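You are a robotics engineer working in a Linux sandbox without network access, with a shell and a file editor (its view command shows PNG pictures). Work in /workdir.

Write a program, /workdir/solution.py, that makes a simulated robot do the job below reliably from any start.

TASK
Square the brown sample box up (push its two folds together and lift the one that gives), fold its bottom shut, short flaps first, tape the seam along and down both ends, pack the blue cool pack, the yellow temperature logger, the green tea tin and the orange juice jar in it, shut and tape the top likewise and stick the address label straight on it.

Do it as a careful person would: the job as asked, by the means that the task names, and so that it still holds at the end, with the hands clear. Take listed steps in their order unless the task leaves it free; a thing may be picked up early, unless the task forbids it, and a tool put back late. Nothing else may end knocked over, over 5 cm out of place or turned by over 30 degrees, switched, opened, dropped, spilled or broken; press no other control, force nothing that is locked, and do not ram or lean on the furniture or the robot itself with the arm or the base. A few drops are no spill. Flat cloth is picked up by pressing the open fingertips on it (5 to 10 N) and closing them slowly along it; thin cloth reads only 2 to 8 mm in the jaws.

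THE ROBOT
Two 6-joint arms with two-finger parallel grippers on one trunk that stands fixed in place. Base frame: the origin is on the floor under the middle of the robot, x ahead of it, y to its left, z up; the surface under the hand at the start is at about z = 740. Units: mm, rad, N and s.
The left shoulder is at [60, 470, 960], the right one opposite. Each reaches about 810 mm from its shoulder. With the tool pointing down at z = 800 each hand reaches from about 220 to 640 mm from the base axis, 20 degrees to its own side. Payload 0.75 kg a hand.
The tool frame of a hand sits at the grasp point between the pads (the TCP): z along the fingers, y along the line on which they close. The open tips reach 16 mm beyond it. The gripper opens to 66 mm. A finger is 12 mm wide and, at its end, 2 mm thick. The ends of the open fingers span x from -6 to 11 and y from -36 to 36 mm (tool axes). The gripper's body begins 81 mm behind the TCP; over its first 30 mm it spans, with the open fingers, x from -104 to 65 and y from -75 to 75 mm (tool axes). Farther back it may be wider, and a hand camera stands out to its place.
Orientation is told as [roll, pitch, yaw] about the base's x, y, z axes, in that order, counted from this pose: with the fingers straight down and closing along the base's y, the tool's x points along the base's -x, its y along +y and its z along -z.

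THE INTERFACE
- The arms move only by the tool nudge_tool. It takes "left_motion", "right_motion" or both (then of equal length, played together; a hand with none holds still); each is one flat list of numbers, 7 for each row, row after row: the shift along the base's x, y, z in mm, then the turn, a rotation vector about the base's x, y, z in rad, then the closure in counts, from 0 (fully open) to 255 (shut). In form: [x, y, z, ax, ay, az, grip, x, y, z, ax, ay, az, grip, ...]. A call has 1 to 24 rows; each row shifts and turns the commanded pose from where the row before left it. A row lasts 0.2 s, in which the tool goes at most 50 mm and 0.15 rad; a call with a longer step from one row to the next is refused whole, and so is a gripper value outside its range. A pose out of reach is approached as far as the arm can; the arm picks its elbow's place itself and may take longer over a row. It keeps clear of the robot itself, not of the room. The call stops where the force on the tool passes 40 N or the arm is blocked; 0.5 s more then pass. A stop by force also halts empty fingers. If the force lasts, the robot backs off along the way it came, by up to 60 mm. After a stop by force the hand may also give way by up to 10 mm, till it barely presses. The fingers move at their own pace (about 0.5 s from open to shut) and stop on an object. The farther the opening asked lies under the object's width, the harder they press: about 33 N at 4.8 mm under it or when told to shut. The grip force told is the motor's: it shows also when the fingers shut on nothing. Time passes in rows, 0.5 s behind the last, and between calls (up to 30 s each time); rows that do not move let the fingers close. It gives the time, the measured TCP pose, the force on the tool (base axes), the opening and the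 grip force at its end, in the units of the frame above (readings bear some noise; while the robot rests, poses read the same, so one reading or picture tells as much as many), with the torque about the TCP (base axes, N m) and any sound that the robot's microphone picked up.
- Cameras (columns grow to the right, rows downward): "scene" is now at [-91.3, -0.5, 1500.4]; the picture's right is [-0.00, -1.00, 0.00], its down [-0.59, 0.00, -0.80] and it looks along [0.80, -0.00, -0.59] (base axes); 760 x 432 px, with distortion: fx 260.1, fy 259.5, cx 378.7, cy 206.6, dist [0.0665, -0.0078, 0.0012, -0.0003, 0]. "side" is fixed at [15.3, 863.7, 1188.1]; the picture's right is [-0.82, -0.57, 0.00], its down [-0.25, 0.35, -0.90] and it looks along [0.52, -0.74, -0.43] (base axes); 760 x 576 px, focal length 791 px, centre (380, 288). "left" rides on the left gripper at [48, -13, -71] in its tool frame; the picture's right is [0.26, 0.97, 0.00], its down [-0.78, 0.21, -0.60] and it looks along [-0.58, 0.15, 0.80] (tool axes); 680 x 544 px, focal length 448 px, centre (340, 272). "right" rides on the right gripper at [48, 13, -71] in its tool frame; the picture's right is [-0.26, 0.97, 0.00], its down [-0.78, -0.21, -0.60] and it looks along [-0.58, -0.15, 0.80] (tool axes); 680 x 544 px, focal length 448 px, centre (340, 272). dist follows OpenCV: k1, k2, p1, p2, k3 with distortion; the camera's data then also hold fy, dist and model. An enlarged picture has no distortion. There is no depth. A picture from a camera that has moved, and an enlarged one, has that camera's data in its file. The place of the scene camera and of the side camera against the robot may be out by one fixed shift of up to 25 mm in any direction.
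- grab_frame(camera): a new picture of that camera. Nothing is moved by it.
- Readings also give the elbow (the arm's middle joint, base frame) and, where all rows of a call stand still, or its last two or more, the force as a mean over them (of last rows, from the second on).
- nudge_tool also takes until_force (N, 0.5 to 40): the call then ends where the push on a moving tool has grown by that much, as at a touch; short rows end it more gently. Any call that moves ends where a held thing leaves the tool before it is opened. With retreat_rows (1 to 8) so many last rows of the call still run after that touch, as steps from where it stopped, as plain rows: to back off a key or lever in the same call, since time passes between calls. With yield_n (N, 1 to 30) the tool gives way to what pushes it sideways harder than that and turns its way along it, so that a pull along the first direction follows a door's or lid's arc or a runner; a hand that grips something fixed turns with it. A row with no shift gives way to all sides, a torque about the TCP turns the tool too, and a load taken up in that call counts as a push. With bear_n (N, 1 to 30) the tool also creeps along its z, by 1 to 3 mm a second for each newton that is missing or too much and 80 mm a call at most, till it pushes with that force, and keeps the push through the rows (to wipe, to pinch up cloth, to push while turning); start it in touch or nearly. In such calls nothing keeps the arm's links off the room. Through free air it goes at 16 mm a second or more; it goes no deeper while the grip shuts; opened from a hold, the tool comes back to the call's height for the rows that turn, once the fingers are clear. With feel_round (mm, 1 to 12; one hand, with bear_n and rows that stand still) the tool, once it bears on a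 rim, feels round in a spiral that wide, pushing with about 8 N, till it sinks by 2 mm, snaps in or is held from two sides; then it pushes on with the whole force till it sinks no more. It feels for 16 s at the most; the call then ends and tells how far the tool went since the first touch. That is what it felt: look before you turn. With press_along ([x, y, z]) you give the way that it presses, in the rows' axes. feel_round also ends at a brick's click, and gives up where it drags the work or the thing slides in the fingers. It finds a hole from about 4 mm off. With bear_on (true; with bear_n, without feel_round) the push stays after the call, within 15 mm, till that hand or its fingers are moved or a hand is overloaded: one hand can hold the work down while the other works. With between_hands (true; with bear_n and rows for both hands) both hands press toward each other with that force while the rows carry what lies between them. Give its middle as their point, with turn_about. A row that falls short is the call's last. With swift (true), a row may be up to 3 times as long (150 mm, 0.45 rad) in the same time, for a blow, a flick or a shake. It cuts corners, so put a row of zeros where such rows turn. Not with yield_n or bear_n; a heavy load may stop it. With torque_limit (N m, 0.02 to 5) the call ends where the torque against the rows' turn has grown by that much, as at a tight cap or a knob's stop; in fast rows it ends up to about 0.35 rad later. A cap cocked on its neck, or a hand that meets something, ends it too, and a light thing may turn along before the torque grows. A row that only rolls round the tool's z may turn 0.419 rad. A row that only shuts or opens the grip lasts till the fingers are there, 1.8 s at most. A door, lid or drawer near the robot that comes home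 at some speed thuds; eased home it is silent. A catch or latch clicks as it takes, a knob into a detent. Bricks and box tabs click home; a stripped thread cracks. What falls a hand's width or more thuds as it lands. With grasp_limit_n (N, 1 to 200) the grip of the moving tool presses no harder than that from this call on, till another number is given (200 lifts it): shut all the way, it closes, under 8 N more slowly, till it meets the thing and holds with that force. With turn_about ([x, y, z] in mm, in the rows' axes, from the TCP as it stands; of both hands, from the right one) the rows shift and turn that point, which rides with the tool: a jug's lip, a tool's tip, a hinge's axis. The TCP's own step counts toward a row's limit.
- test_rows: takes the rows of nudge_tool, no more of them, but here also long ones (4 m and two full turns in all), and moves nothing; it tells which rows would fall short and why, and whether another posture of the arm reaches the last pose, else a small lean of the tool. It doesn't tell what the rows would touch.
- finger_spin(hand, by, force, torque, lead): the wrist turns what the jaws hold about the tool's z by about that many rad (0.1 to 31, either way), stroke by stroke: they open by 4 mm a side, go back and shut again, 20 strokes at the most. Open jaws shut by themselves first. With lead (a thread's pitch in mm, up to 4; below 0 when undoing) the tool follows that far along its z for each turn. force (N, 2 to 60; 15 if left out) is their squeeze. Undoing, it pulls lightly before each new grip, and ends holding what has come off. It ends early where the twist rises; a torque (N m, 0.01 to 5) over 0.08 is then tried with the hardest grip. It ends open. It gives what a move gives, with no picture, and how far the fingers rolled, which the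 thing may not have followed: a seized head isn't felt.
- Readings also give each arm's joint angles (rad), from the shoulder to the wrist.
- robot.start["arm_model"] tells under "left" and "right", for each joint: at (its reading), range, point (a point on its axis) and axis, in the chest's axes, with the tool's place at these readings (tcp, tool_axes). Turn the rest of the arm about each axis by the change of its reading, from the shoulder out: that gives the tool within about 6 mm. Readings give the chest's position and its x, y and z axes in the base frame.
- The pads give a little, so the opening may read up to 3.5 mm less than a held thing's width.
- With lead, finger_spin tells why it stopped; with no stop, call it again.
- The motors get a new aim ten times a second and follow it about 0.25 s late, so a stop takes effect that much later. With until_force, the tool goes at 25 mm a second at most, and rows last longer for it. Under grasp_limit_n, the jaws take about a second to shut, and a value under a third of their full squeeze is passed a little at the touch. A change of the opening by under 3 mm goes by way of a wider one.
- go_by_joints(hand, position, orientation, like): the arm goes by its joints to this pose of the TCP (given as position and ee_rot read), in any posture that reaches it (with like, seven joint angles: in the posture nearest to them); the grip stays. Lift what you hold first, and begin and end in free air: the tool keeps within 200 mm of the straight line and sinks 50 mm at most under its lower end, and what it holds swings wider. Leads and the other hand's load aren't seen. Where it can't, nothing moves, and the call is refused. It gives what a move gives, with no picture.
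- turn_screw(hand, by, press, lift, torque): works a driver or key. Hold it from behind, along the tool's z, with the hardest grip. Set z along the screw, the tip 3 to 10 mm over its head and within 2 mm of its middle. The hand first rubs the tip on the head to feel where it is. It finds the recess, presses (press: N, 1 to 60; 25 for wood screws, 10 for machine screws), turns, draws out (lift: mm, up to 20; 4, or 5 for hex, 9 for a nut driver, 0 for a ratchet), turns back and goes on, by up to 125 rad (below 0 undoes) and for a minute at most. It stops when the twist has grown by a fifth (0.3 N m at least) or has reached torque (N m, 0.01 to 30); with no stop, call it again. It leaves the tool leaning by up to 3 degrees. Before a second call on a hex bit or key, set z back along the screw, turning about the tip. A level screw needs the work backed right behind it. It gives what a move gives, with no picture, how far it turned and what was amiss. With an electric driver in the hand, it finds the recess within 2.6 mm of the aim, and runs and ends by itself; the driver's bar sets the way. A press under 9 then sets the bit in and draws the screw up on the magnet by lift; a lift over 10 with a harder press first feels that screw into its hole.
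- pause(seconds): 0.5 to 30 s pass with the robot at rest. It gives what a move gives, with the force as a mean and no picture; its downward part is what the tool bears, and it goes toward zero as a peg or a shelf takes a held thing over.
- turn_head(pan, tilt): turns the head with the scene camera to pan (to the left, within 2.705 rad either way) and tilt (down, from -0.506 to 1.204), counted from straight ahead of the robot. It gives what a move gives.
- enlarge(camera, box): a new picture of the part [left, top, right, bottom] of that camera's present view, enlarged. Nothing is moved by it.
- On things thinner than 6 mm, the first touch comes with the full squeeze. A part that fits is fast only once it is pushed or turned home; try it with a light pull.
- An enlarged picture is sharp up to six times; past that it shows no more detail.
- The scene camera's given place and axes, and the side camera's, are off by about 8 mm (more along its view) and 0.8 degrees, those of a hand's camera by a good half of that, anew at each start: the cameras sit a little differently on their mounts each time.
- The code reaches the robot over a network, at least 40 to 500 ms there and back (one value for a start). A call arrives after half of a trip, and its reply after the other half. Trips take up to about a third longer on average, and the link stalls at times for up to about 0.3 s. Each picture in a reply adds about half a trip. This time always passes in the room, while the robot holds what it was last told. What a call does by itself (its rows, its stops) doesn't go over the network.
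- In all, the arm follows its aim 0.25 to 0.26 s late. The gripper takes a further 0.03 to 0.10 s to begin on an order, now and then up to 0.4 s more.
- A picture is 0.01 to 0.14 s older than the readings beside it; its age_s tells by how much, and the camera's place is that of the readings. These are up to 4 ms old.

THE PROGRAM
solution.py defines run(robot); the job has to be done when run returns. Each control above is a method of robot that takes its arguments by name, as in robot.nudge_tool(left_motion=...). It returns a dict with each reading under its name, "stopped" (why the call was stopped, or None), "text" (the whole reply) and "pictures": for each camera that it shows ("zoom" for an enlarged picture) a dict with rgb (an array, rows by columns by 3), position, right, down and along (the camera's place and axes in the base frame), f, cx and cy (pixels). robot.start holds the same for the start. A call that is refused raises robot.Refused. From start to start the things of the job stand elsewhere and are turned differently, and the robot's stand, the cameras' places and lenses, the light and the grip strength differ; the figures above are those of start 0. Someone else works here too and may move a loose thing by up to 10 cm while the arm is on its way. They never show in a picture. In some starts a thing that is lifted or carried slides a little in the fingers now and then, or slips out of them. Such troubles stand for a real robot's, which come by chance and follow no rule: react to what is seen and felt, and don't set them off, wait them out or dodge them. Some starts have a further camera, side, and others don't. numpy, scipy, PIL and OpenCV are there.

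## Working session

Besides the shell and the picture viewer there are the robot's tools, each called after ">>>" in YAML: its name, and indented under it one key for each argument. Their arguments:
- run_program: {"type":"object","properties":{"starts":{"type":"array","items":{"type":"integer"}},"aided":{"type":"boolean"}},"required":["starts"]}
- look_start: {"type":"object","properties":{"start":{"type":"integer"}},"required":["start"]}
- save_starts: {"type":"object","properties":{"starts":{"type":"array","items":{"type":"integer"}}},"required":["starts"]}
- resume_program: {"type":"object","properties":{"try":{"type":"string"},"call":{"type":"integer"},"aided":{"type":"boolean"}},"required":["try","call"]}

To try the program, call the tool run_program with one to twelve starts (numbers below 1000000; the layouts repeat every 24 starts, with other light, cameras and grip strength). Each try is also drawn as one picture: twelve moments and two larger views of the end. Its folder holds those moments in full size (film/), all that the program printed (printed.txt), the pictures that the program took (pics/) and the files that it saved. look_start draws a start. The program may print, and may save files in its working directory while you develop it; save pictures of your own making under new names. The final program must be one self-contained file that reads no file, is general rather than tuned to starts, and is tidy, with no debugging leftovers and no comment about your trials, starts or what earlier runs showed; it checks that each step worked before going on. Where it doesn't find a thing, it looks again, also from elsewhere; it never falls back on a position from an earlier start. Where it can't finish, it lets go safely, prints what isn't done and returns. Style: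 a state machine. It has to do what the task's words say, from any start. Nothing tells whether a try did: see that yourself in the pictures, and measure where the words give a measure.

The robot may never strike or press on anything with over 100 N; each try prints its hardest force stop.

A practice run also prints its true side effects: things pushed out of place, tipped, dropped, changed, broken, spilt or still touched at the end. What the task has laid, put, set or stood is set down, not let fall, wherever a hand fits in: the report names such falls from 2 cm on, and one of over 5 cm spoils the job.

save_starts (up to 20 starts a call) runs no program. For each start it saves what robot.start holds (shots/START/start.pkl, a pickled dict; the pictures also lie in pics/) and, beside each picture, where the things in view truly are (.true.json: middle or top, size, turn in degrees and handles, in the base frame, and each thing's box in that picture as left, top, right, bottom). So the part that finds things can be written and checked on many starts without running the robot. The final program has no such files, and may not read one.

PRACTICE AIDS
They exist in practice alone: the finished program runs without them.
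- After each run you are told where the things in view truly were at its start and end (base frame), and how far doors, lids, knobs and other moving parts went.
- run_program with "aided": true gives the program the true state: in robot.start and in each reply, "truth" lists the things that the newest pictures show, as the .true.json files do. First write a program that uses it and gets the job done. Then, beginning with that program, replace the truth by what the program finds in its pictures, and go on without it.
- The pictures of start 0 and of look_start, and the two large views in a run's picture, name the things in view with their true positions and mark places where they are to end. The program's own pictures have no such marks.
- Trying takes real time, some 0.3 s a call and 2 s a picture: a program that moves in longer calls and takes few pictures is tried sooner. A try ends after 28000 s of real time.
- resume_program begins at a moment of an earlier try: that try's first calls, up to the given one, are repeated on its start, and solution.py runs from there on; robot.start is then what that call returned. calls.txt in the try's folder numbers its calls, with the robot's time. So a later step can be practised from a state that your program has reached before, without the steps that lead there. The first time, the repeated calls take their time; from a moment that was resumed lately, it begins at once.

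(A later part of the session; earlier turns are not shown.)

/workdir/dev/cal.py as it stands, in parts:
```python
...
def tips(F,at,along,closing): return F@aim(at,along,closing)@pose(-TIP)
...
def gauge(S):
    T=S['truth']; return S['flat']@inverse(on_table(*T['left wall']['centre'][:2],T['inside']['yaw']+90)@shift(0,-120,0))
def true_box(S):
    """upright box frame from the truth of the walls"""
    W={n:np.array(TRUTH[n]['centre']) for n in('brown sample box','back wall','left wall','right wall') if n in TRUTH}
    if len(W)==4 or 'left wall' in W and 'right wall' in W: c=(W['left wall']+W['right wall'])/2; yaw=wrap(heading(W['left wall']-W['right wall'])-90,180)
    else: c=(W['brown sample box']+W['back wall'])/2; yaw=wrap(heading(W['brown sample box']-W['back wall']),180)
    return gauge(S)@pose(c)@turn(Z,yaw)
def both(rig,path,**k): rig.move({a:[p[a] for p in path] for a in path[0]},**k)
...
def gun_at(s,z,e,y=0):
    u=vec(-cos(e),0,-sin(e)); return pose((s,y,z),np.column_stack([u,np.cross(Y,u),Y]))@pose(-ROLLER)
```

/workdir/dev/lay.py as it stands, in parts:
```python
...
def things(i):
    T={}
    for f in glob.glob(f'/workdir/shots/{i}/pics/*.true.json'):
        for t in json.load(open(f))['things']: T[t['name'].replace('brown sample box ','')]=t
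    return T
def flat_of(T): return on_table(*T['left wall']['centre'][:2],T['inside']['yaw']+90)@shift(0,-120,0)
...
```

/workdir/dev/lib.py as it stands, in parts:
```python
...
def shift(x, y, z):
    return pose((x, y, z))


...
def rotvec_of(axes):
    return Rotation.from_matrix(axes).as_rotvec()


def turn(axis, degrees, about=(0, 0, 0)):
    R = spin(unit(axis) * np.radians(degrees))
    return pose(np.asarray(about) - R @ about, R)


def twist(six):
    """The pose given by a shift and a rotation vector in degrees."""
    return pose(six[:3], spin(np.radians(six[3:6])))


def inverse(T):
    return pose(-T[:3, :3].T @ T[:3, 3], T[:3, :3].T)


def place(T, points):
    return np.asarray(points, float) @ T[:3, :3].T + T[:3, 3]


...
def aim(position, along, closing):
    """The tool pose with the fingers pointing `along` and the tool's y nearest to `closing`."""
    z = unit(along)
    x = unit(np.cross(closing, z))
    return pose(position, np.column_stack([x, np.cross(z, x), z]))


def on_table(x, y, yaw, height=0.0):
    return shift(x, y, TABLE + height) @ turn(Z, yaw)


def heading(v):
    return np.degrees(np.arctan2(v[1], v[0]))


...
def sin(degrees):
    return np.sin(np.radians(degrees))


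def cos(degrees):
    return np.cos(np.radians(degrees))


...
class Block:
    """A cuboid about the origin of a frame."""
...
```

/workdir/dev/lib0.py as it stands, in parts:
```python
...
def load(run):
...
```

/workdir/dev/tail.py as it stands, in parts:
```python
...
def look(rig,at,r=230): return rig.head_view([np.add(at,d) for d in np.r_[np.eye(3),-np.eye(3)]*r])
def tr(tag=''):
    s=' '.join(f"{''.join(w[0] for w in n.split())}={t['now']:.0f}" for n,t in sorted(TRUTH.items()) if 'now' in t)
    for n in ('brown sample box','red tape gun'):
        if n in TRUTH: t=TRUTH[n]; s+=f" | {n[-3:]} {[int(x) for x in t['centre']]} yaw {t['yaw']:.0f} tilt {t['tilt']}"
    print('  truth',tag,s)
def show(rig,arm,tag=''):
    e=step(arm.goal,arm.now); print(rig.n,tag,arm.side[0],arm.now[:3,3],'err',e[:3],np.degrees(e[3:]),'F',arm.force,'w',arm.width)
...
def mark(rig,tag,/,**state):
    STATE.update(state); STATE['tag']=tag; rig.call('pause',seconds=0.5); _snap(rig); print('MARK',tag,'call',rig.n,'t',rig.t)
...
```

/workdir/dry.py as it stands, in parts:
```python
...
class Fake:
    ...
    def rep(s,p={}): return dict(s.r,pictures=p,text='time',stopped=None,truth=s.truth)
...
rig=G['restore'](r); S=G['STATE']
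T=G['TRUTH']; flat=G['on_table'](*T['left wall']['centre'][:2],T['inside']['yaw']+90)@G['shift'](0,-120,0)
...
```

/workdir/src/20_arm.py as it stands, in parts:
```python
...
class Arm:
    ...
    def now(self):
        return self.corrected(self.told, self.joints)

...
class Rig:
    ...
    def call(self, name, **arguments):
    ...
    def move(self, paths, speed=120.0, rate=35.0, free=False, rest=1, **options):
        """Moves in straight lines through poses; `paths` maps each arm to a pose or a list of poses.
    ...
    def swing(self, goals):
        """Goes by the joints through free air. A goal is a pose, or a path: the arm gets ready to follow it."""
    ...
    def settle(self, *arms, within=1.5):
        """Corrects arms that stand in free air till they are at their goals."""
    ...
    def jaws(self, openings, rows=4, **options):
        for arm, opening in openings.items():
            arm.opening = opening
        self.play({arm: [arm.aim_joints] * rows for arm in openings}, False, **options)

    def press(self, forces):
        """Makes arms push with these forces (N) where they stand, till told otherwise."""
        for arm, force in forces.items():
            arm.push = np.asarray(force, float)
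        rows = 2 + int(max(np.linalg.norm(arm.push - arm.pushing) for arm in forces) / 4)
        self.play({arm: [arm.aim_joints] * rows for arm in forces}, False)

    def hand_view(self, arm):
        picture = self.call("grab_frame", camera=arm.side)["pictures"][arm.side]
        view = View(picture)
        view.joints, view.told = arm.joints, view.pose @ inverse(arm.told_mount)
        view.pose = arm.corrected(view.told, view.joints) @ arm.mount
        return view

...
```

```bash
cd /workdir; cat dev/e7.py dev/e10.py dev/e12.py dev/e13.py
```

```text
def main(rig,S,tag):
    F=S['flat']; L,R=rig.arms; y=F[:3,1]
    lp=lambda y,z,el:F@aim((0,y,z),(0,-cos(el),-sin(el)),X)@shift(1.3,0,-16)
    rp=lambda y,z,el:F@aim((0,y,z),(0,cos(el),-sin(el)),Y)@shift(-4,33,-16)
    def rep(t):
        side(rig,F[:3,3]+60*Z); I=inverse(F)
        print(t,'lw',TRUTH['left wall']['now'],'tilt',TRUTH.get('brown sample box',{}).get('tilt'),place(I@L.now,(-1.3,0,16)),L.force,place(I@R.now,(4,-33,16)),R.force)
    rig.swing({L:lp(213,100,88),R:rp(-213,100,80)})
    rig.move({L:lp(212,12,88),R:rp(-212,12,80)},free=True,speed=60); rig.settle(L,R)
    rig.move({L:lp(212,0,88),R:rp(-212,1,80)},speed=30)
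    def at(th):
        s=-min(130,170*(1-cos(th))); el=np.interp(th,[15,90],[80,35]); r=np.interp(th,[2,15,40,90],[170,170,165,150]); d=np.interp(th,[2,30,90],[8,6,3])
        return lp(207+s,np.interp(th,[20,80],[0,6]),min(88,130-th)),rp(-35+s-r*cos(th)-d*sin(th),3.7+r*sin(th)-d*cos(th),el)
    rig.move(dict(zip((L,R),at(2))),speed=30); rig.press({L:-20*y,R:20*y}); rep(2)
    def go(a,b,f):
        u=unit(y*(240+170*cos(b))-Z*170*sin(b)*.5); L.push,R.push=-f*y,f*u
        P=[at(t) for t in np.linspace(a,b,int(abs(b-a)/3)+1)[1:]]; rig.move({L:[p[0] for p in P],R:[p[1] for p in P]},speed=15 if b<20 else 50); rep(b)
    go(2,6,20); go(6,15,15)
    if TRUTH['left wall']['now']<5 and not DRY: return
    go(15,55,5); go(55,90,3); go(90,97,3); mark(rig,'sq',**S)
    L.push=R.push=0*y
    rig.move({R:shift(0,-90,30)@R.goal},speed=40); rep('free')
    rig.call('pause',seconds=10); rep('10s')
def main(rig,S,tag):
    L,R=rig.arms; y=S['flat'][:3,1]
    def rep(t): look(rig,vec(400,40,880),230); tr(t)
    def sd(t=None):
        side(rig,vec(400,40,890),210)
        if t: tr(t)
    if tag=='sq':
        F=S['flat']@shift(2,-130,0)
        def V(th,off=0):
            h=th/2; d=33/np.tan(np.radians(h))-3.7/sin(h)-off
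            return tips(F,(0,-35-170*cos(th)+d*cos(h),3.7+170*sin(th)-d*sin(h)),(0,cos(h),-sin(h)),Y)
        L.push=0*y; R.push=-2*Z
        rig.move({L:[shift(0,25,20)@L.goal,shift(0,100,100)@L.goal,shift(0,180,160)@L.goal],R:V(92)},speed=80)
        rig.move({R:[V(t) for t in range(95,135,4)]},speed=60); rep('over'); show(rig,R); R.push=0*Z
        rig.move({R:[V(t,(131-t)*.4) for t in range(127,84,-4)]+[shift(0,-60,50)@V(85,20)]},speed=60); rep('free')
        th=70 if DRY else TRUTH['back wall']['now']-0; th=70 if DRY else 180-th
        if not DRY: F=true_flat(S)
        B=F@shift(0,85-85*cos(th),3.7+85*sin(th))@turn(Y,-90)
        def hold(B,lean,gap=0): return {a:tips(B,(0,a.sign*(123.7+gap),12),(-sin(lean),-a.sign*cos(lean),0),-a.sign*Z) for a in rig.arms}
        L.opening=R.opening=52
        rig.move(hold(shift(0,0,60)@B,25,70),free=True); rig.move(hold(B,25,50),free=True); rig.move(hold(B,25,0),speed=40); rig.press({a:-a.sign*6*y for a in rig.arms}); sd('held')
        U=on_table(400,40,0,137.3)
        path=[hold(shift(0,0,90)@B,25)]+[hold(stepped(shift(0,0,90)@B,step(shift(0,0,90)@B,shift(0,0,40)@U)*k),25-25*k) for k in np.linspace(0,1,7)[1:]]
        rig.move({a:[p[a] for p in path] for a in rig.arms},speed=80); sd('turned')
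        rig.move(hold(shift(0,0,-1)@U,0),speed=40); rig.press({a:0*y for a in rig.arms}); rig.move(hold(U,0,25),speed=40); rep('stands'); sd()
        for a in rig.arms: print(a.joints)
        S['B']=U if DRY else true_box(S); print(S['B'][:3,3],heading(S['B'][:,0]))
        rig.move({a:shift(0,a.sign*20,150)@a.goal for a in rig.arms})
        mark(rig,'up',**S)
    B=S['B']; L.opening=R.opening=20
    def Q(ph,r=60,off=5): return {a:tips(B,(0,a.sign*(120-r*sin(ph)+off*cos(ph)),46.7+r*cos(ph)+off*sin(ph)),(0,-a.sign*cos(e),-sin(e)),a.sign*X) for a in rig.arms for e in [np.interp(ph,[0,90,135],[35,60,78])]}
    def go(a,b,**k):
        path=[Q(t,**k) for t in np.linspace(a,b,int(abs(b-a)/8)+2)]; rig.move({a:[p[a] for p in path] for a in rig.arms},speed=70)
    rig.move(Q(-15))
    for top in (90,120,150):
        go(-15 if top==90 else 30,top); rep(top); show(rig,L); go(top,30); rep('off')
    go(30,125); rig.call('pause',seconds=20); sd('hold'); go(125,30); rep('held20'); mark(rig,'bent',**S)
def main(rig,S,tag):
    L,R=rig.arms; B=S['B']@shift(6,-5,0)@turn(Z,1.5)
    def hold(B,lean,gap=0): return {a:tips(B,(0,a.sign*(123.7+gap),12),(-a.sign*sin(lean),-a.sign*cos(lean),0),-a.sign*Z) for a in rig.arms}
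    rig.move({a:shift(0,a.sign*80,50)@a.goal for a in rig.arms}); rig.obstacles=[Block(B,(89,124,138))]
    def P(a,ph,r=70,off=3):
        e=np.interp(ph,[90,150],[70,90]); return B@aim((0,a.sign*(120-r*sin(ph)+off*cos(ph)),46.7+r*cos(ph)+off*sin(ph)),(0,-a.sign*cos(e),-sin(e)),-a.sign*X)@shift(1.3,0,-16)
    path={a:[shift(0,0,60)@P(a,60)]+[P(a,t) for t in range(60,171,10)] for a in rig.arms}
    rig.swing(path); rig.move(path,speed=60); rep(rig,170); show(rig,L); show(rig,R); rig.move({a:p[::-1] for a,p in path.items()}); rep(rig,'off')
    if not DRY: B=true_box(S)
    L.opening=R.opening=52
    U=on_table(390,0,58,137.3); rig.obstacles=[Block(B,(89,124,138))]; rig.swing({a:[hold(B,0,30)[a],hold(U,42)[a]] for a in rig.arms}); print(L.joints,L.aim_joints); rig.move(hold(B,0),speed=40); rig.press({a:-a.sign*6*B[:3,1] for a in rig.arms})
    U=on_table(390,0,58,137.3); A=shift(0,0,20)@B
    rig.move(hold(A,0))
    for k in (.33,.66,1):
        T=stepped(A,step(A,shift(0,0,20)@U)*k)
        for a in rig.arms: a.push=-a.sign*6*T[:3,1]
        rig.move(hold(T,42*k),rest=0)
    rig.move(hold(U,42),speed=40); rig.press({a:0*Z for a in rig.arms}); rig.move(hold(U,42,25),speed=40); rep(rig,'yawed')
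    B=S['B']=U if DRY else true_box(S); print(B[:3,3],heading(B[:,0]))
    rig.obstacles=[Block(B,(89,124,138))]
    def Q(ph,r=68,off=6): return {a:tips(B,(a.sign*(85-r*sin(ph)+off*cos(ph)),0,50.5+r*cos(ph)+off*sin(ph)),(-a.sign*cos(e),0,-sin(e)),-a.sign*Y) for a in rig.arms for e in [np.interp(ph,[0,90],[35,42])]}
    def go(a,b): both(rig,[Q(t,r=np.interp(t,[40,90],[68,45])) for t in np.linspace(a,b,int(abs(b-a)/8)+2)],speed=60)
    rig.swing({a:[T,Q(90)[a]] for a,T in Q(-15,off=20).items()}); rig.move(Q(-15),free=True)
    go(-15,25); rep(rig,25); go(25,60); rep(rig,60); go(60,90); rep(rig,90); sd(rig); go(90,20); rep(rig,'off')
    rig.move({a:shift(0,a.sign*60,60)@a.goal for a in rig.arms}); mark(rig,'long',**S)
    G=gauge(S)@on_table(461,-219,5,30); g=aim((-92,-26.3,0),(sin(20),0,-cos(20)),Y); R.opening=66
    rig.swing({R:shift(0,0,130)@G@g}); rig.hand_view(R); rig.move({R:shift(0,0,40)@G@g},free=True); rig.move({R:G@g},speed=50); rig.settle(R); f0=R.force
    rig.jaws({R:0},5); show(rig,R,'gripped'); rig.hand_view(R); S['g']=inverse(G)@R.now; S['G']=G
    rig.move({R:shift(0,0,150)@G@g},speed=60); show(rig,R,'lifted'); rig.hand_view(R); tr()
    M=on_table(330,-230,180,200); T=M@gun_at(0,0,80)@g; rig.swing({R:[T]}); show(rig,R,'up'); print(R.joints); rig.hand_view(R); tr()
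    look(rig,place(M,(0,0,100)),130); side(rig,place(M,(0,0,100)),130); mark(rig,'gun',**S)
def main(rig,S,tag):
    L,R=rig.arms
    G=gauge(S)@on_table(461,-219,5,30); g=aim((-92,-26.3,0),(sin(20),0,-cos(20)),Y); R.opening=66
    rig.swing({R:shift(0,0,130)@G@g}); rig.hand_view(R); rig.move({R:shift(0,0,40)@G@g},free=True); rig.move({R:G@g},speed=50); rig.settle(R); f0=R.force
    rig.jaws({R:0},5); show(rig,R,'gripped'); rig.hand_view(R); S['g']=inverse(G)@R.now; S['G']=G
    rig.move({R:shift(0,0,150)@G@g},speed=60); show(rig,R,'lifted'); rig.hand_view(R); tr()
    M=on_table(330,-230,180,200); T=M@gun_at(0,0,80)@g; rig.swing({R:[T]}); show(rig,R,'up'); print(R.joints); rig.hand_view(R); tr()
    look(rig,place(M,(0,0,100)),130); side(rig,place(M,(0,0,100)),130); mark(rig,'gun',**S)
```

View /workdir/start0/pics/000_side.png

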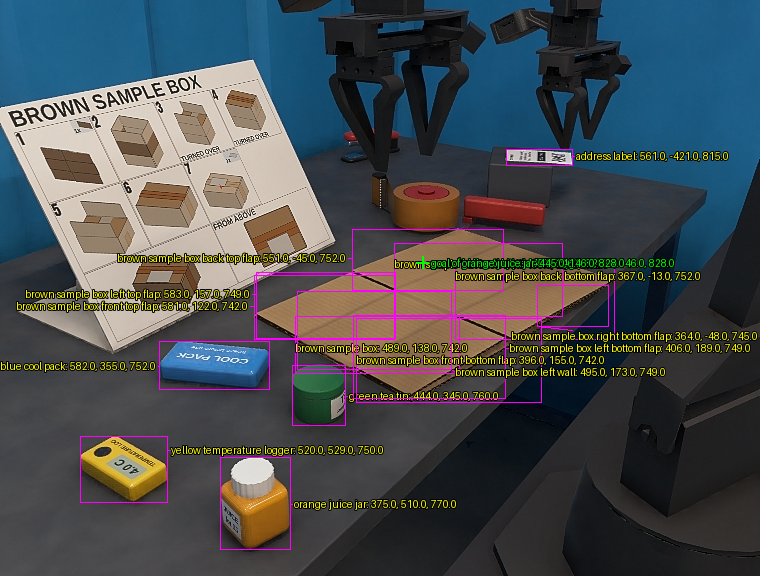

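View /workdir/v/m.png

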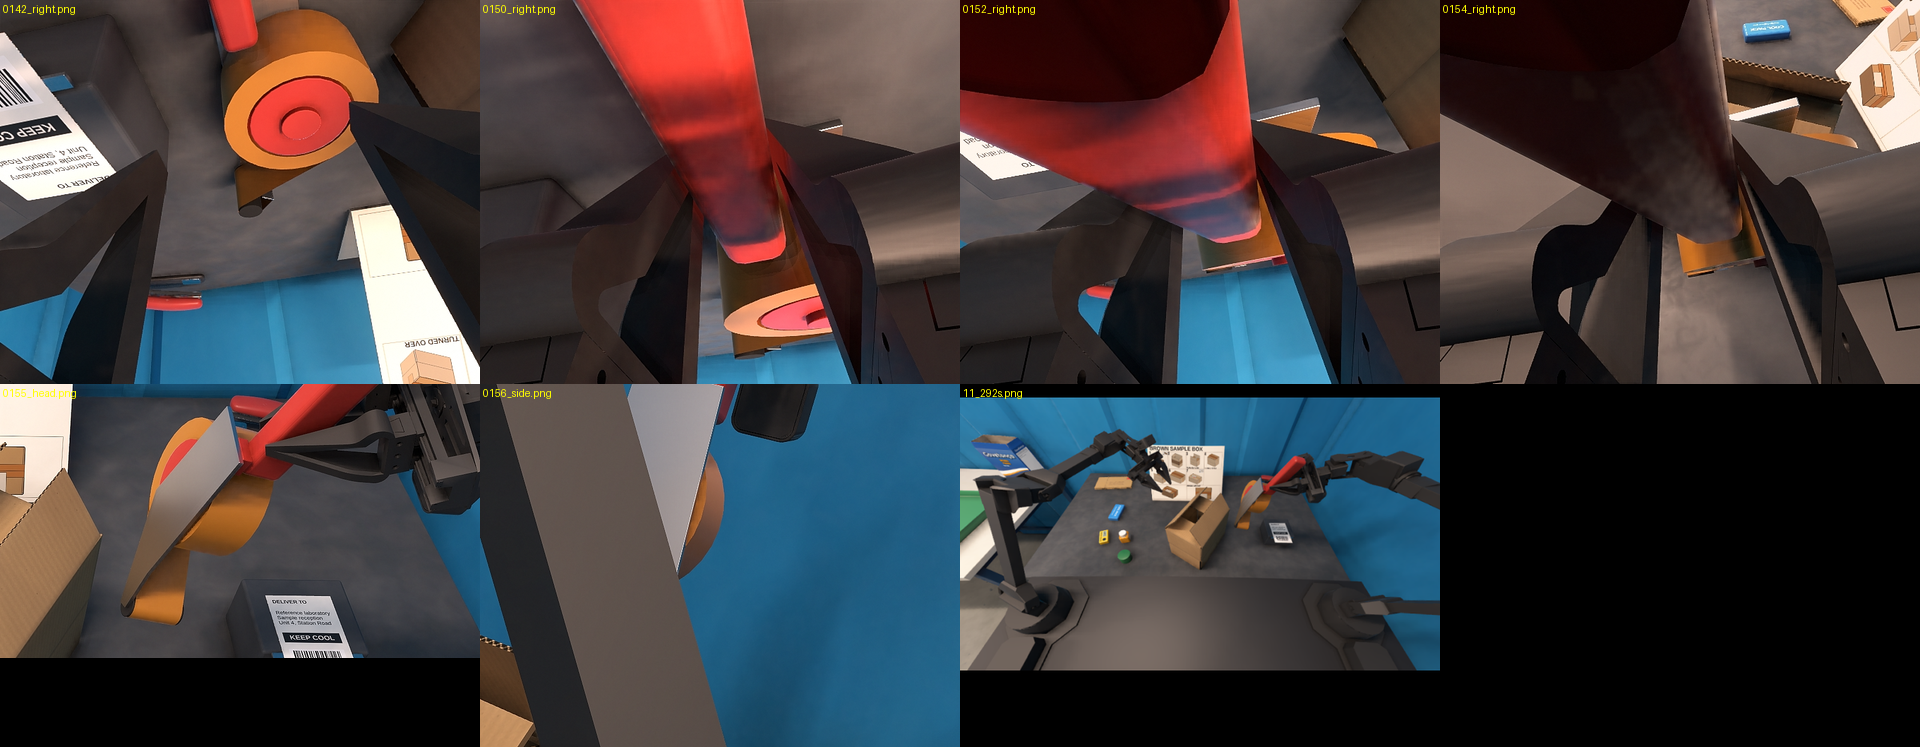

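```bash
cd /workdir; ls runs; ls runs/023_start3 runs/023_start3/views; cat runs/023_start3/printed.txt; cat dev/off.py; cat dev/lay.py; python3 -c "
import json
d=json.load(open('shots/3/pics/000_scene.true.json'))
for t in d['things']: print(t)
print([k for k in d if k!='things'])
"
```

```text
003_start0
004_start3
005_start20
005_start27
005_start3
005_start44
006_start3
007_start3
008_start3
009_start3
010_start3
011_start3
012_start3
013_start3
014_start3
015_start3
016_start3
017_start3
018_start3
019_start3
020_start3
021_start3
022_start3
023_start3
runs/023_start3:
calls.txt
film
film.png
log.pkl
pics
printed.txt
snaps.pkl
solution.py
views

runs/023_start3/views:
0142_right.pkl
0142_right.png
0150_right.pkl
0150_right.png
0152_right.pkl
0152_right.png
0154_right.pkl
0154_right.png
0155_head.pkl
0155_head.png
0156_side.pkl
0156_side.png
149 gripped r [ 366.9 -249.4  768.7] err [-1.9  0.1 -1.3] [-0.1  0.3  0.1] F [-3.3 -2.9  0. ] w 21.4
151 lifted r [ 371.9 -248.3  917.2] err [ 3.2  1.2 -2.8] [ 0.1  0.4 -0.1] F [-0.2 -0.7 -9.3] w 21.4
  truth  bbf=39 bw=92 fbf=36 ftf=1 lbf=89 rbf=89 rw=88 | box [349, -80, 876] yaw -31 tilt 90 | gun [430, -231, 899] yaw 5 tilt 20
153 up r [ 337.2 -227.6 1142. ] err [ 6.2  2.4 -1.2] [-1.4  1.  -0.2] F [ 0.4  1.4 -8.4] w 21.4
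[ 0.2 -0.3  2.   1.2  1.3  1.3]
  truth  bbf=39 btf=1 bw=92 fbf=36 lbf=89 lw=88 rbf=89 rw=88 | box [349, -80, 876] yaw -31 tilt 90 | gun [367, -216, 1089] yaw 64 tilt 107
MARK gun call 157 t 292.2
real 27 cpu 1
# ---- offline helpers
import pickle,glob,os,sys,json
from PIL import Image
np.set_printoptions(precision=1, suppress=True, linewidth=200)
def loadview(f):
    f=f[:-4]; v=View.__new__(View); v.__dict__.update(pickle.load(open(f+'.pkl','rb'))); v.rgb=np.array(Image.open(f+'.png').convert('RGB')); v.file=f; return v
def views(run,pat='*'): return [loadview(f) for f in sorted(glob.glob(f'/workdir/runs/{run}/views/{pat}.png'))]
class FakeRobot:
    def __init__(s,i=3): s.start=pickle.load(open(f'/workdir/shots/{i}/start.pkl','rb'))
def grid(ims,cols,w=None,fn='/workdir/v/m.png'):
    w=w or ims[0].shape[1]; ims=[cv2.resize(i if i.ndim==3 else np.dstack([i]*3),(w,int(i.shape[0]*w/i.shape[1])),interpolation=cv2.INTER_AREA) for i in ims]; rows=[]
    for a in range(0,len(ims),cols):
        r=ims[a:a+cols]; h=max(i.shape[0] for i in r); r=np.hstack([np.pad(i,((0,h-i.shape[0]),(0,0),(0,0))) for i in r]); rows.append(np.pad(r,((0,0),(0,w*cols-r.shape[1]),(0,0))))
    Image.fromarray(np.vstack(rows).astype(np.uint8)).save(fn)
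import sys; sys.path.insert(0,'dev')
from lib import *
def things(i):
    T={}
    for f in glob.glob(f'/workdir/shots/{i}/pics/*.true.json'):
        for t in json.load(open(f))['things']: T[t['name'].replace('brown sample box ','')]=t
    return T
def flat_of(T): return on_table(*T['left wall']['centre'][:2],T['inside']['yaw']+90)@shift(0,-120,0)
if __name__=='__main__':
    ims=[]
    for i in range(24):
        s=FakeRobot(i).start; v=View(s['pictures']['scene'])
        im=v.plan(on_table(520,0,0,5),380,720,3.6)[::-1,::-1].copy()
        P=lambda p:(int((720-p[1])/3.6),int((900-p[0])/3.6))
        cv2.drawMarker(im,P((400,0)),(255,255,255),0,8); cv2.putText(im,str(i),(3,14),0,.5,(255,255,0))
        ims.append(im)
    grid(ims,4)
{'name': 'brown sample box', 'centre': [415.0, 170.0, 742.0], 'size': [240.0, 101.0, 4.0], 'yaw': -90.0, 'tilt': 0, 'foot_top_z': [740.0, 743.0]}
{'name': 'blue cool pack', 'centre': [585.0, 454.0, 752.0], 'size': [110.0, 54.0, 24.0], 'yaw': 176.0, 'tilt': 0, 'foot_top_z': [740.0, 764.0], 'box': [244, 135, 272, 162]}
{'name': 'brown sample box inside', 'top': [370.0, 170.0, 828.0], 'size': [228.0, 158.0], 'yaw': -90.0}
{'name': 'yellow temperature logger', 'centre': [416.0, 466.0, 750.0], 'size': [75.0, 40.0, 20.0], 'yaw': -163.0, 'tilt': 0, 'foot_top_z': [740.0, 760.0], 'box': [231, 176, 247, 199]}
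{'name': 'green tea tin', 'centre': [301.0, 328.0, 760.0], 'size': [54.0, 54.0, 40.0], 'yaw': 100.0, 'tilt': 0, 'foot_top_z': [740.0, 780.0], 'box': [260, 207, 283, 229]}
{'name': 'orange juice jar', 'centre': [407.0, 358.0, 770.0], 'size': [44.0, 44.0, 61.0], 'yaw': 14.0, 'tilt': 0, 'foot_top_z': [740.0, 801.0], 'box': [261, 177, 280, 198]}
{'name': 'address label', 'centre': [410.0, -390.0, 815.0], 'size': [76.0, 114.0, 0.0], 'yaw': -90.0, 'tilt': 0, 'foot_top_z': [814.0, 816.0], 'box': [507, 174, 538, 206]}
{'name': 'brown sample box back bottom flap', 'centre': [321.0, 0.0, 752.0], 'handles': [[286.0, -39.0, 752.0]], 'moves': 'turns', 'axis': [0.0, -1.0, 0.0], 'pivot': [364.0, 0.0, 752.0], 'now': 0.0, 'shut_open': [90.0, 0.0], 'box': [343, 205, 423, 234]}
{'name': 'brown sample box back wall', 'centre': [415.0, 0.0, 752.0], 'moves': 'turns', 'axis': [-1.0, 0.0, 0.0], 'pivot': [415.0, -120.0, 750.0], 'now': 178.0, 'shut_open': [90.0, 0.0], 'box': [345, 179, 424, 210]}
{'name': 'brown sample box back top flap', 'centre': [509.0, 0.0, 752.0], 'handles': [[544.0, 0.0, 752.0]], 'moves': 'turns', 'axis': [0.0, 1.0, 0.0], 'pivot': [466.0, 0.0, 752.0], 'now': 0.0, 'shut_open': [90.0, 0.0], 'box': [350, 160, 421, 183]}
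{'name': 'brown sample box front bottom flap', 'centre': [321.0, 170.0, 742.0], 'handles': [[286.0, 209.0, 742.0]], 'moves': 'turns', 'axis': [0.0, 1.0, 0.0], 'pivot': [364.0, 170.0, 742.0], 'now': 0.0, 'shut_open': [90.0, 0.0], 'box': [286, 207, 365, 232]}
{'name': 'brown sample box left bottom flap', 'centre': [325.0, 205.0, 749.0], 'handles': [[290.0, 178.0, 750.0]], 'moves': 'turns', 'axis': [0.0, -1.0, 0.03], 'pivot': [368.0, 205.0, 749.0], 'now': 0.0, 'shut_open': [90.0, 0.0], 'box': [286, 203, 344, 229]}
{'name': 'brown sample box left wall', 'centre': [415.0, 205.0, 749.0], 'moves': 'turns', 'axis': [-1.0, 0.0, 0.0], 'pivot': [415.0, 120.0, 750.0], 'now': 2.0, 'shut_open': [90.0, 0.0], 'box': [291, 179, 349, 204]}
{'name': 'red tape gun', 'centre': [424.0, -233.0, 769.0], 'size': [307.0, 125.0, 58.0], 'yaw': 5.0, 'tilt': 0, 'foot_top_z': [740.0, 798.0], 'handles': [[332.0, -258.0, 769.0]], 'box': [436, 149, 481, 238]}
{'name': 'brown sample box front top flap', 'centre': [509.0, 170.0, 742.0], 'handles': [[544.0, 170.0, 742.0]], 'moves': 'turns', 'axis': [0.0, -1.0, 0.0], 'pivot': [466.0, 170.0, 742.0], 'now': 0.0, 'shut_open': [90.0, 0.0], 'box': [348, 162, 352, 180]}
{'name': 'brown sample box left top flap', 'centre': [505.0, 205.0, 749.0], 'handles': [[540.0, 205.0, 749.0]], 'moves': 'turns', 'axis': [0.0, 1.0, -0.03], 'pivot': [462.0, 205.0, 749.0], 'now': 0.0, 'shut_open': [90.0, 0.0], 'box': [299, 160, 351, 180]}
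['time_s']
```

```bash
cd /workdir; cat >> dev/cal.py <<'E'
def true_gun(S,guess):
    """gun frame from the truth (centre, handle, tilt), near the guess"""
    if DRY: return guess
    t=TRUTH['red tape gun']; g=gauge(S); P=place(g,[t['centre'],t['handles'][0]])
    def f(v):
        G=guess@twist(v); return np.r_[(place(G,[(-38.1,-10.7,-1),(-131.9,-27.3,-1)])-P).ravel(),np.degrees(np.arccos(min(1,G[2,2])))-t['tilt'],v[3:]*(.3,.03,.03)]
    return guess@twist(least_squares(f,np.full(6,.01)).x)
def six(T): return np.r_[T[:3,3],np.degrees(rotvec_of(T[:3,:3]))]
E
cat > dev/e14.py <<'E'
def main(rig,S,tag):
    L,R=rig.arms
    G=gauge(S)@on_table(461,-219,5,30); first=True
    for u,z,t in ((-78,-9,5),(-80,-8,22),(-74,2,0),(-84,-2,32)):
        g=aim((u,-26.3,z),(sin(t),0,-cos(t)),Y); R.opening=50; R.load=(0,Z)
        if first: rig.swing({R:shift(0,0,130)@G@g}); first=False
        rig.move({R:shift(0,0,50)@G@g},free=True); rig.move({R:G@g},speed=50); rig.settle(R)
        rig.jaws({R:0},5); g=inverse(G)@R.now; print('grasp',u,z,t,g[:3,3],R.width)
        rig.move({R:shift(0,0,120)@G@g},speed=60); show(rig,R,'up'); look(rig,G[:3,3]+60*Z,150); print('  moved in hand',six(g@inverse(R.now)@true_gun(S,R.now@inverse(g))))
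        rig.move({R:shift(0,0,90)@G@g},speed=60,rest=12); show(rig,R,'down'); rig.call('grab_frame',camera='scene'); print('  moved in hand',six(g@inverse(R.now)@true_gun(S,R.now@inverse(g))))
        rig.move({R:G@g},speed=40); rig.jaws({R:50}); rig.move({R:shift(0,0,50)@G@g}); rig.hand_view(R); G=true_gun(S,G); print('  lies',six(G))
E
./b dev/cal.py dev/e14.py && ./dry.py 3 022:138 | tail -3
```

```text
  moved in hand [-0.  0. -0.  0.  0.  0.]
  lies [ 458.1 -215.2  770.     0.     0.     5.1]
dry ok 185 calls 83 s
```

>>> resume_program:
  try: "022_start3"
  call: 138
  aided: true

```text
start 3: the program ran to its end; ended at 369 s after 59 calls; force stops 0; side effects: none; picture: runs/024_start3/film.png
truly, at the start (base frame, mm): brown sample box middle [415.0, 170.0, 742.0], turned -90.0 degrees; blue cool pack middle [585.0, 454.0, 752.0], turned 176.0 degrees; brown sample box inside top [370.0, 170.0, 828.0], turned -90.0 degrees; yellow temperature logger middle [416.0, 466.0, 750.0], turned -163.0 degrees; green tea tin middle [301.0, 328.0, 760.0], turned 100.0 degrees; orange juice jar middle [407.0, 358.0, 770.0], turned 14.0 degrees; address label middle [410.0, -390.0, 815.0], turned -90.0 degrees; brown sample box back bottom flap middle [321.0, 0.0, 752.0], turned to 0.0 degrees (shut 90.0, open 0.0); brown sample box back wall middle [415.0, 0.0, 752.0], turned to 178.0 degrees (shut 90.0, open 0.0); brown sample box back top flap middle [509.0, 0.0, 752.0], turned to 0.0 degrees (shut 90.0, open 0.0); brown sample box front bottom flap middle [321.0, 170.0, 742.0], turned to 0.0 degrees (shut 90.0, open 0.0); brown sample box left bottom flap middle [325.0, 205.0, 749.0], turned to 0.0 degrees (shut 90.0, open 0.0);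 brown sample box left wall middle [415.0, 205.0, 749.0], turned to 2.0 degrees (shut 90.0, open 0.0); red tape gun middle [424.0, -233.0, 769.0], turned 5.0 degrees; brown sample box front top flap middle [509.0, 170.0, 742.0], turned to 0.0 degrees (shut 90.0, open 0.0); brown sample box left top flap middle [505.0, 205.0, 749.0], turned to 0.0 degrees (shut 90.0, open 0.0)
truly, at the end (base frame, mm): brown sample box middle [349.0, -80.0, 876.0], turned -31.0 degrees; blue cool pack middle [585.0, 454.0, 752.0], turned 176.0 degrees; brown sample box inside top [394.0, -6.0, 921.0], turned -31.0 degrees; yellow temperature logger middle [416.0, 466.0, 750.0], turned -163.0 degrees; green tea tin middle [301.0, 328.0, 760.0], turned 100.0 degrees; orange juice jar middle [407.0, 358.0, 770.0], turned 14.0 degrees; address label middle [410.0, -390.0, 815.0], turned -90.0 degrees; red tape gun middle [424.0, -240.0, 769.0], turned 5.0 degrees; brown sample box back bottom flap middle [430.0, 42.0, 961.0], turned to 38.9 degrees (shut 90.0, open 0.0); label feeder middle [436.0, -390.0, 777.0], turned -90.0 degrees; brown sample box front top flap middle [350.0, -80.0, 783.0], turned to 0.8 degrees (shut 90.0, open 0.0); brown sample box left bottom flap middle [328.0, 31.0, 924.0], turned to 89.3 degrees (shut 90.0, open 0.0); brown sample box back wall middle [444.0, 65.0, 876.0], turned to 92.3 degrees (shut 90.0, open 0.0); brown sample box right top flap middle [501.0, -70.0, 787.0], turned to -0.0 degrees (shut 90.0, open 0.0); brown sample box front bottom flap middle [362.0, -58.0, 962.0], turned to 36.2 degrees (shut 90.0, open 0.0); brown sample box right wall middle [501.0, -70.0, 876.0], turned to 87.7 degrees (shut 90.0, open 0.0)
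truly, parts that move: brown sample box back bottom flap turns from 90 (shut) to 0 (open) degrees: 0 at the start, 0 to 38.9 on the way, 38.9 at the end; brown sample box back wall turns from 90 (shut) to 0 (open) degrees: 178 at the start, 92.3 to 178 on the way, 92.3 at the end; brown sample box back top flap turns from 90 (shut) to 0 (open) degrees: 0 at the start, 0 to 1.3 on the way, 1.3 at the end; brown sample box front bottom flap turns from 90 (shut) to 0 (open) degrees: 0 at the start, 0 to 36.2 on the way, 36.2 at the end; brown sample box left bottom flap turns from 90 (shut) to 0 (open) degrees: 0 at the start, 0 to 89.3 on the way, 89.3 at the end; brown sample box left wall turns from 90 (shut) to 0 (open) degrees: 2 at the start, 2 to 87.7 on the way, 87.7 at the end; brown sample box front top flap turns from 90 (shut) to 0 (open) degrees: 0 at the start, 0 to 0.8 on the way, 0.8 at the end; brown sample box left top flap turns from 90 (shut) to 0 (open) degrees: 0 at the start, 0 to 0 on the way, -0 at the end
grasp -78 -9 5 [-79.6 -27.2 -10. ] 21.8
145 up r [ 378.8 -250.   875.5] err [-2.4 -0.8 -4.5] [-0.4  0.9 -0.1] F [-1.3 -0.9 -9. ] w 21.7
  moved in hand [  0.6  -0.1 -40.3   0.4  28.8   0.5]
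147 down r [ 380.6 -249.9  847.8] err [-0.6 -0.6 -2.2] [ 0.1 -0.1 -0.1] F [0.5 0.2 1. ] w 21.7
  moved in hand [  0.3  -0.7 -39.9  -0.5  28.3   0.3]
  lies [ 457.  -217.1  770.    -0.    -0.     5.2]
grasp -80 -8 22 [-80.3 -27.8 -10.1] 21.9
160 up r [ 381.4 -253.2  880.9] err [ 1.7 -1.1  1. ] [-0.3  0.2  0. ] F [ 1.2 -0.1 -8.5] w 21.9
  moved in hand [  5.3  -0.1 -15.5  -0.2  11.8   0.7]
162 down r [ 379.7 -254.4  851.3] err [ 0.  -2.3  1.4] [-0.5 -0.1 -0.2] F [ 0.6  1.  -0.3] w 21.9
  moved in hand [  5.    0.5 -16.1   0.4  11.8   0.9]
  lies [ 459.7 -220.8  770.     0.     0.     5.8]
grasp -74 2 0 [-75.6 -27.2   1. ] 21.8
175 up r [ 386.6 -254.9  887. ] err [-0.7  0.5 -4.1] [-0.6  0.9 -0.2] F [-0.7 -0.1 -9.7] w 21.8
  moved in hand [ 0.7 -1.6 -0.2  0.2  0.1 -0.3]
177 down r [ 387.  -255.   857.5] err [-0.4  0.5 -3.6] [-0.5  0.6 -0.3] F [ 0.6  0.  -1.7] w 21.8
  moved in hand [ 0.3 -1.5  0.2 -0.4 -0.2 -0.3]
  lies [ 461.4 -220.9  770.     0.     0.     5.4]
grasp -84 -2 32 [-83.  -25.9  -2.6] 21.9
190 up r [ 378.5 -255.4  885. ] err [-2.7 -1.  -2.4] [-0.4  0.3  0.3] F [-0.1 -1.2 -9.4] w 21.9
  moved in hand [  0.3   0.4 -10.2   0.1   7.6  -0.3]
192 down r [ 377.3 -255.3  853.8] err [-3.9 -0.9 -3.5] [-0.3  0.7  0.2] F [ 0.1  0.5 -1.4] w 21.9
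  moved in hand [ 0.5  0.4 -9.6  0.1  7.2 -0.2]
  lies [ 458.  -222.1  770.     0.     0.     5.2]
real 127 cpu 2
```

```bash
cd /workdir
cat > dev/e15.py <<'E'
def main(rig,S,tag):
    L,R=rig.arms; B=S['B']; M=B@shift(0,0,54)@turn(Z,90); rig.obstacles=[Block(B,(89,124,138))]
    def Q(ph,r=68,off=6): return {a:tips(B,(a.sign*(85-r*sin(ph)+off*cos(ph)),0,50.5+r*cos(ph)+off*sin(ph)),(-a.sign*cos(e),0,-sin(e)),-a.sign*Y) for a in rig.arms for e in [np.interp(ph,[0,90],[35,42])]}
    def go(a,b): both(rig,[Q(t,r=np.interp(t,[40,90],[68,60])) for t in np.linspace(a,b,int(abs(b-a)/8)+2)],speed=60)
    rig.move(Q(15),free=True); go(15,90); rep(rig,90); show(rig,L); show(rig,R); rig.press({a:-6*Z for a in rig.arms}); rep(rig,'pressed'); show(rig,L); show(rig,R)
    L.push=R.push=0*Z; go(90,25); rep(rig,'off'); rig.move({a:shift(0,a.sign*60,60)@a.goal for a in rig.arms})
    if not DRY: B=S['B']=true_box(S); M=B@shift(0,0,54)@turn(Z,90)
    G=gauge(S)@on_table(461,-219,5,30); t=30; g=aim((-76,-26.3,1),(sin(t),0,-cos(t)),Y); R.opening=50; L.opening=66
    H=lambda s,z,e=55:tips(M,(s,0,z),(-cos(e),0,-sin(e)),Y)
    rig.swing({R:shift(0,0,130)@G@g,L:[H(40,110),H(40,0)]}); rig.move({R:shift(0,0,40)@G@g},free=True); rig.move({R:G@g},speed=50); rig.settle(R,L)
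    rig.jaws({R:0},5); g=inverse(G)@R.now; S['G']=G; R.load=(4,place(inverse(g),(-20,-10,0)))
    rig.move({R:shift(0,0,150)@G@g},speed=60); show(rig,R,'lifted')
    rig.hand_view(L); rig.move({L:H(40,4)},speed=50); rig.press({L:-14*Z}); show(rig,L,'holds'); rig.hand_view(L); rep(rig,'held')
    R.load_balls=np.c_[place(inverse(g),[(0,0,0),(90,-55,0),(-160,-26,0)]),[62,35,30]]
    rig.swing({R:[M@gun_at(-170,30,90)@g,M@gun_at(-136,-60,90)@g,M@gun_at(-136,12,90)@g,M@gun_at(130,12,90)@g]}); rig.settle(R); show(rig,R,'ready'); print(R.joints)
    look(rig,place(M,(-130,0,50)),150); tr(); g2=inverse(true_gun(S,R.now@inverse(g)))@R.now; print('in hand',six(g@inverse(g2))); S['g']=g2; mark(rig,'ready',**S)
E
./b dev/cal.py dev/e15.py && ./dry.py 3 022:138 | tail -3
```

```text
snapshot at call 138
DRY FAIL Trouble('the right arm does not reach') [('main', 893), ('swing', 414)] [(-1.0, array([ 0.5,  0.4,  1.1, -2.5, -0.8, -0.8]), array([ 0.5,  0.3,  1.3, -2.4, -0.6, -1. ]), array([ 1.1,  0.1,  1.5,  2.9, -0.5,  0.2]))]
```

```bash
cd /workdir; sed -i 's/M@gun_at(130,12,90)@g\]/M@gun_at(130,12,50)@g,M@gun_at(136,-70,42)@g]/' dev/e15.py; ./b dev/cal.py dev/e15.py && ./dry.py 3 022:138 | tail -4
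```

```text
snapshot at call 138
DRY FAIL Trouble('the right arm does not reach') [('main', 893), ('swing', 414)] [(-1.0, array([ 0.5,  0.4,  1.1, -2.5, -0.8, -0.8]), array([ 0.5,  0.3,  1.2, -2.5, -0.7, -0.9]), array([ 1.6,  0.5,  1.4,  1.7, -0.9,  0.9]))]
```

```bash
cd /workdir; sed -i 's/g=aim((-76,-26.3,1),(sin(t),0,-cos(t)),Y)/g=aim((-82,-26.3,1),(sin(t),0,-cos(t)),-Y)/; s/t=30;/t=25;/' dev/e15.py; ./b dev/cal.py dev/e15.py && ./dry.py 3 022:138 | tail -4; cat > dev/a13.py <<'E'
from lay import *
for i in range(24):
    T=things(i); g=T['red tape gun']; G=on_table(*g['centre'][:2],g['yaw'])@shift(38.1,10.7,0); F=flat_of(T); l=T['address label']
    print(i,'box',F[:2,3].round(),round(heading(F[:,0])),'gun',G[:2,3].round(),g['yaw'],'grip',place(G,(-80,-26,0))[:2].round(),'end',place(G,(-187,-26,0))[:2].round(),'label',l['centre'][:2],l['yaw'],*[f"{n.split()[-1]} {int(T[n]['centre'][0])},{int(T[n]['centre'][1])}" for n in('blue cool pack','yellow temperature logger','green tea tin','orange juice jar') if n in T])
E
cd dev; python3 a13.py | sed 's/\.0//g; s/\. / /g; s/\.\]/]/g; s/  */ /g'
```

```text
[ 0.5  0.4  1.1  0.8  0.8 -1. ]
in hand [-0. -0.  0.  0.  0.  0.]
mark ready 163 41
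dry ok 163 calls 41 sTraceback (most recent call last):
  File "/workdir/dev/a13.py", line 3, in <module>
    T=things(i); g=T['red tape gun']; G=on_table(*g['centre'][:2],g['yaw'])@shift(38.1,10.7,0); F=flat_of(T); l=T['address label']
                   ~^^^^^^^^^^^^^^^^
KeyError: 'red tape gun'
```

```bash
cd /workdir/dev; sed -i "s/g=T\['red tape gun'\]/g=T.get('red tape gun',dict(centre=[0,0,0],yaw=0))/" a13.py; python3 a13.py | sed 's/\.0//g; s/\. / /g; s/\.\]/]/g; s/  */ /g'
```

```text
0 box [474 55] -10 gun [38 11] 0 grip [-42 -15] end [-149 -15] label [561, -421] -66 pack 582,355 logger 520,529 tin 444,345 jar 375,510
1 box [328 59] 23 gun [ 476 -193] 8 grip [ 401 -230] end [ 295 -245] label [440, -403] -92 pack 476,340 logger 332,525 tin 317,358 jar 442,497
2 box [480 -61] -4 gun [38 11] 0 grip [-42 -15] end [-149 -15] label [394, -546] -81 pack 388,288 logger 515,210 tin 422,435 jar 593,337
3 box [415 85] 0 gun [ 461 -219] 5 grip [ 384 -252] end [ 277 -261] label [410, -390] -90 pack 585,454 logger 416,466 tin 301,328 jar 407,358
4 box [476 10] -6 gun [ 485 -285] 10 grip [ 410 -324] end [ 305 -343] label [562, -473] -97 pack 628,291 logger 437,331 tin 387,452 jar 355,304
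5 box [431 46] -17 gun [ 582 -277] -6 grip [ 500 -295] end [ 393 -284] label [485, -493] -71 pack 643,384 logger 482,451 tin 386,446 jar 402,351
6 box [471 -36] 8 gun [ 560 -339] 15 grip [ 489 -385] end [ 386 -412] label [420, -567] -94 pack 454,355 logger 681,257 tin 332,302 jar 561,248
7 box [424 -24] 7 gun [ 445 -293] 2 grip [ 366 -322] end [ 259 -325] label [384, -498] -83 pack 502,464 logger 430,342 tin 346,442 jar 470,251
8 box [494 27] 3 gun [38 11] 0 grip [-42 -15] end [-149 -15] label [407, -496] -55 pack 638,383 logger 373,544 tin 300,356 jar 521,368
9 box [375 -68] -4 gun [38 11] 0 grip [-42 -15] end [-149 -15] label [454, -576] -57 pack 487,307 logger 428,439 tin 298,250 jar 451,192
10 box [420 -48] 14 gun [ 524 -341] -6 grip [ 442 -359] end [ 335 -348] label [436, -540] -90 pack 594,260 logger 446,345 tin 291,262 jar 383,221
11 box [515 85] 0 gun [38 11] 0 grip [-42 -15] end [-149 -15] label [510, -390] -90 pack 514,537 logger 685,375 tin 347,464 jar 407,548
12 box [414 -28] 5 gun [38 11] 0 grip [-42 -15] end [-149 -15] label [489, -531] -97 pack 559,400 logger 384,381 tin 322,268 jar 424,273
13 box [415 15] 7 gun [ 618 -267] 2 grip [ 539 -296] end [ 432 -299] label [490, -492] -58 pack 604,320 logger 480,380 tin 401,324 jar 445,502
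14 box [396 145] 32 gun [ 512 -139] 8 grip [ 437 -176] end [ 331 -191] label [345, -342] -118 pack 540,480 logger 440,443 tin 314,599 jar 339,448
15 box [449 50] 11 gun [ 586 -192] -5 grip [ 504 -211] end [ 397 -201] label [397, -409] -114 pack 486,399 logger 694,358 tin 391,453 jar 503,520
16 box [394 96] -1 gun [ 527 -220] 19 grip [ 459 -271] end [ 358 -306] label [554, -466] -73 pack 480,355 logger 657,423 tin 463,456 jar 363,521
17 box [441 -9] -6 gun [ 467 -279] 10 grip [ 392 -318] end [ 287 -337] label [499, -524] -94 pack 580,315 logger 391,275 tin 413,361 jar 476,282
18 box [405 -4] 31 gun [ 507 -326] -1 grip [ 427 -351] end [ 320 -349] label [366, -494] -111 pack 463,279 logger 319,331 tin 432,402 jar 596,369
19 box [482 117] -3 gun [ 450 -194] -8 grip [ 367 -208] end [ 261 -193] label [373, -418] -63 pack 469,426 logger 431,553 tin 322,418 jar 327,545
20 box [415 -65] 0 gun [38 11] 0 grip [-42 -15] end [-149 -15] label [410, -540] -90 pack 495,310 logger 399,330 tin 407,213 jar 250,317
21 box [436 -31] -24 gun [38 11] 0 grip [-42 -15] end [-149 -15] label [519, -567] -83 pack 642,286 logger 323,392 tin 502,277 jar 401,258
22 box [372 36] 14 gun [ 504 -224] 21 grip [ 438 -277] end [ 338 -316] label [454, -512] -70 pack 614,90 logger 424,436 tin 374,322 jar 296,336
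23 box [414 24] 20 gun [ 480 -286] -1 grip [ 400 -311] end [ 293 -309] label [448, -493] -92 pack 559,427 logger 646,229 tin 308,325 jar 316,433
```

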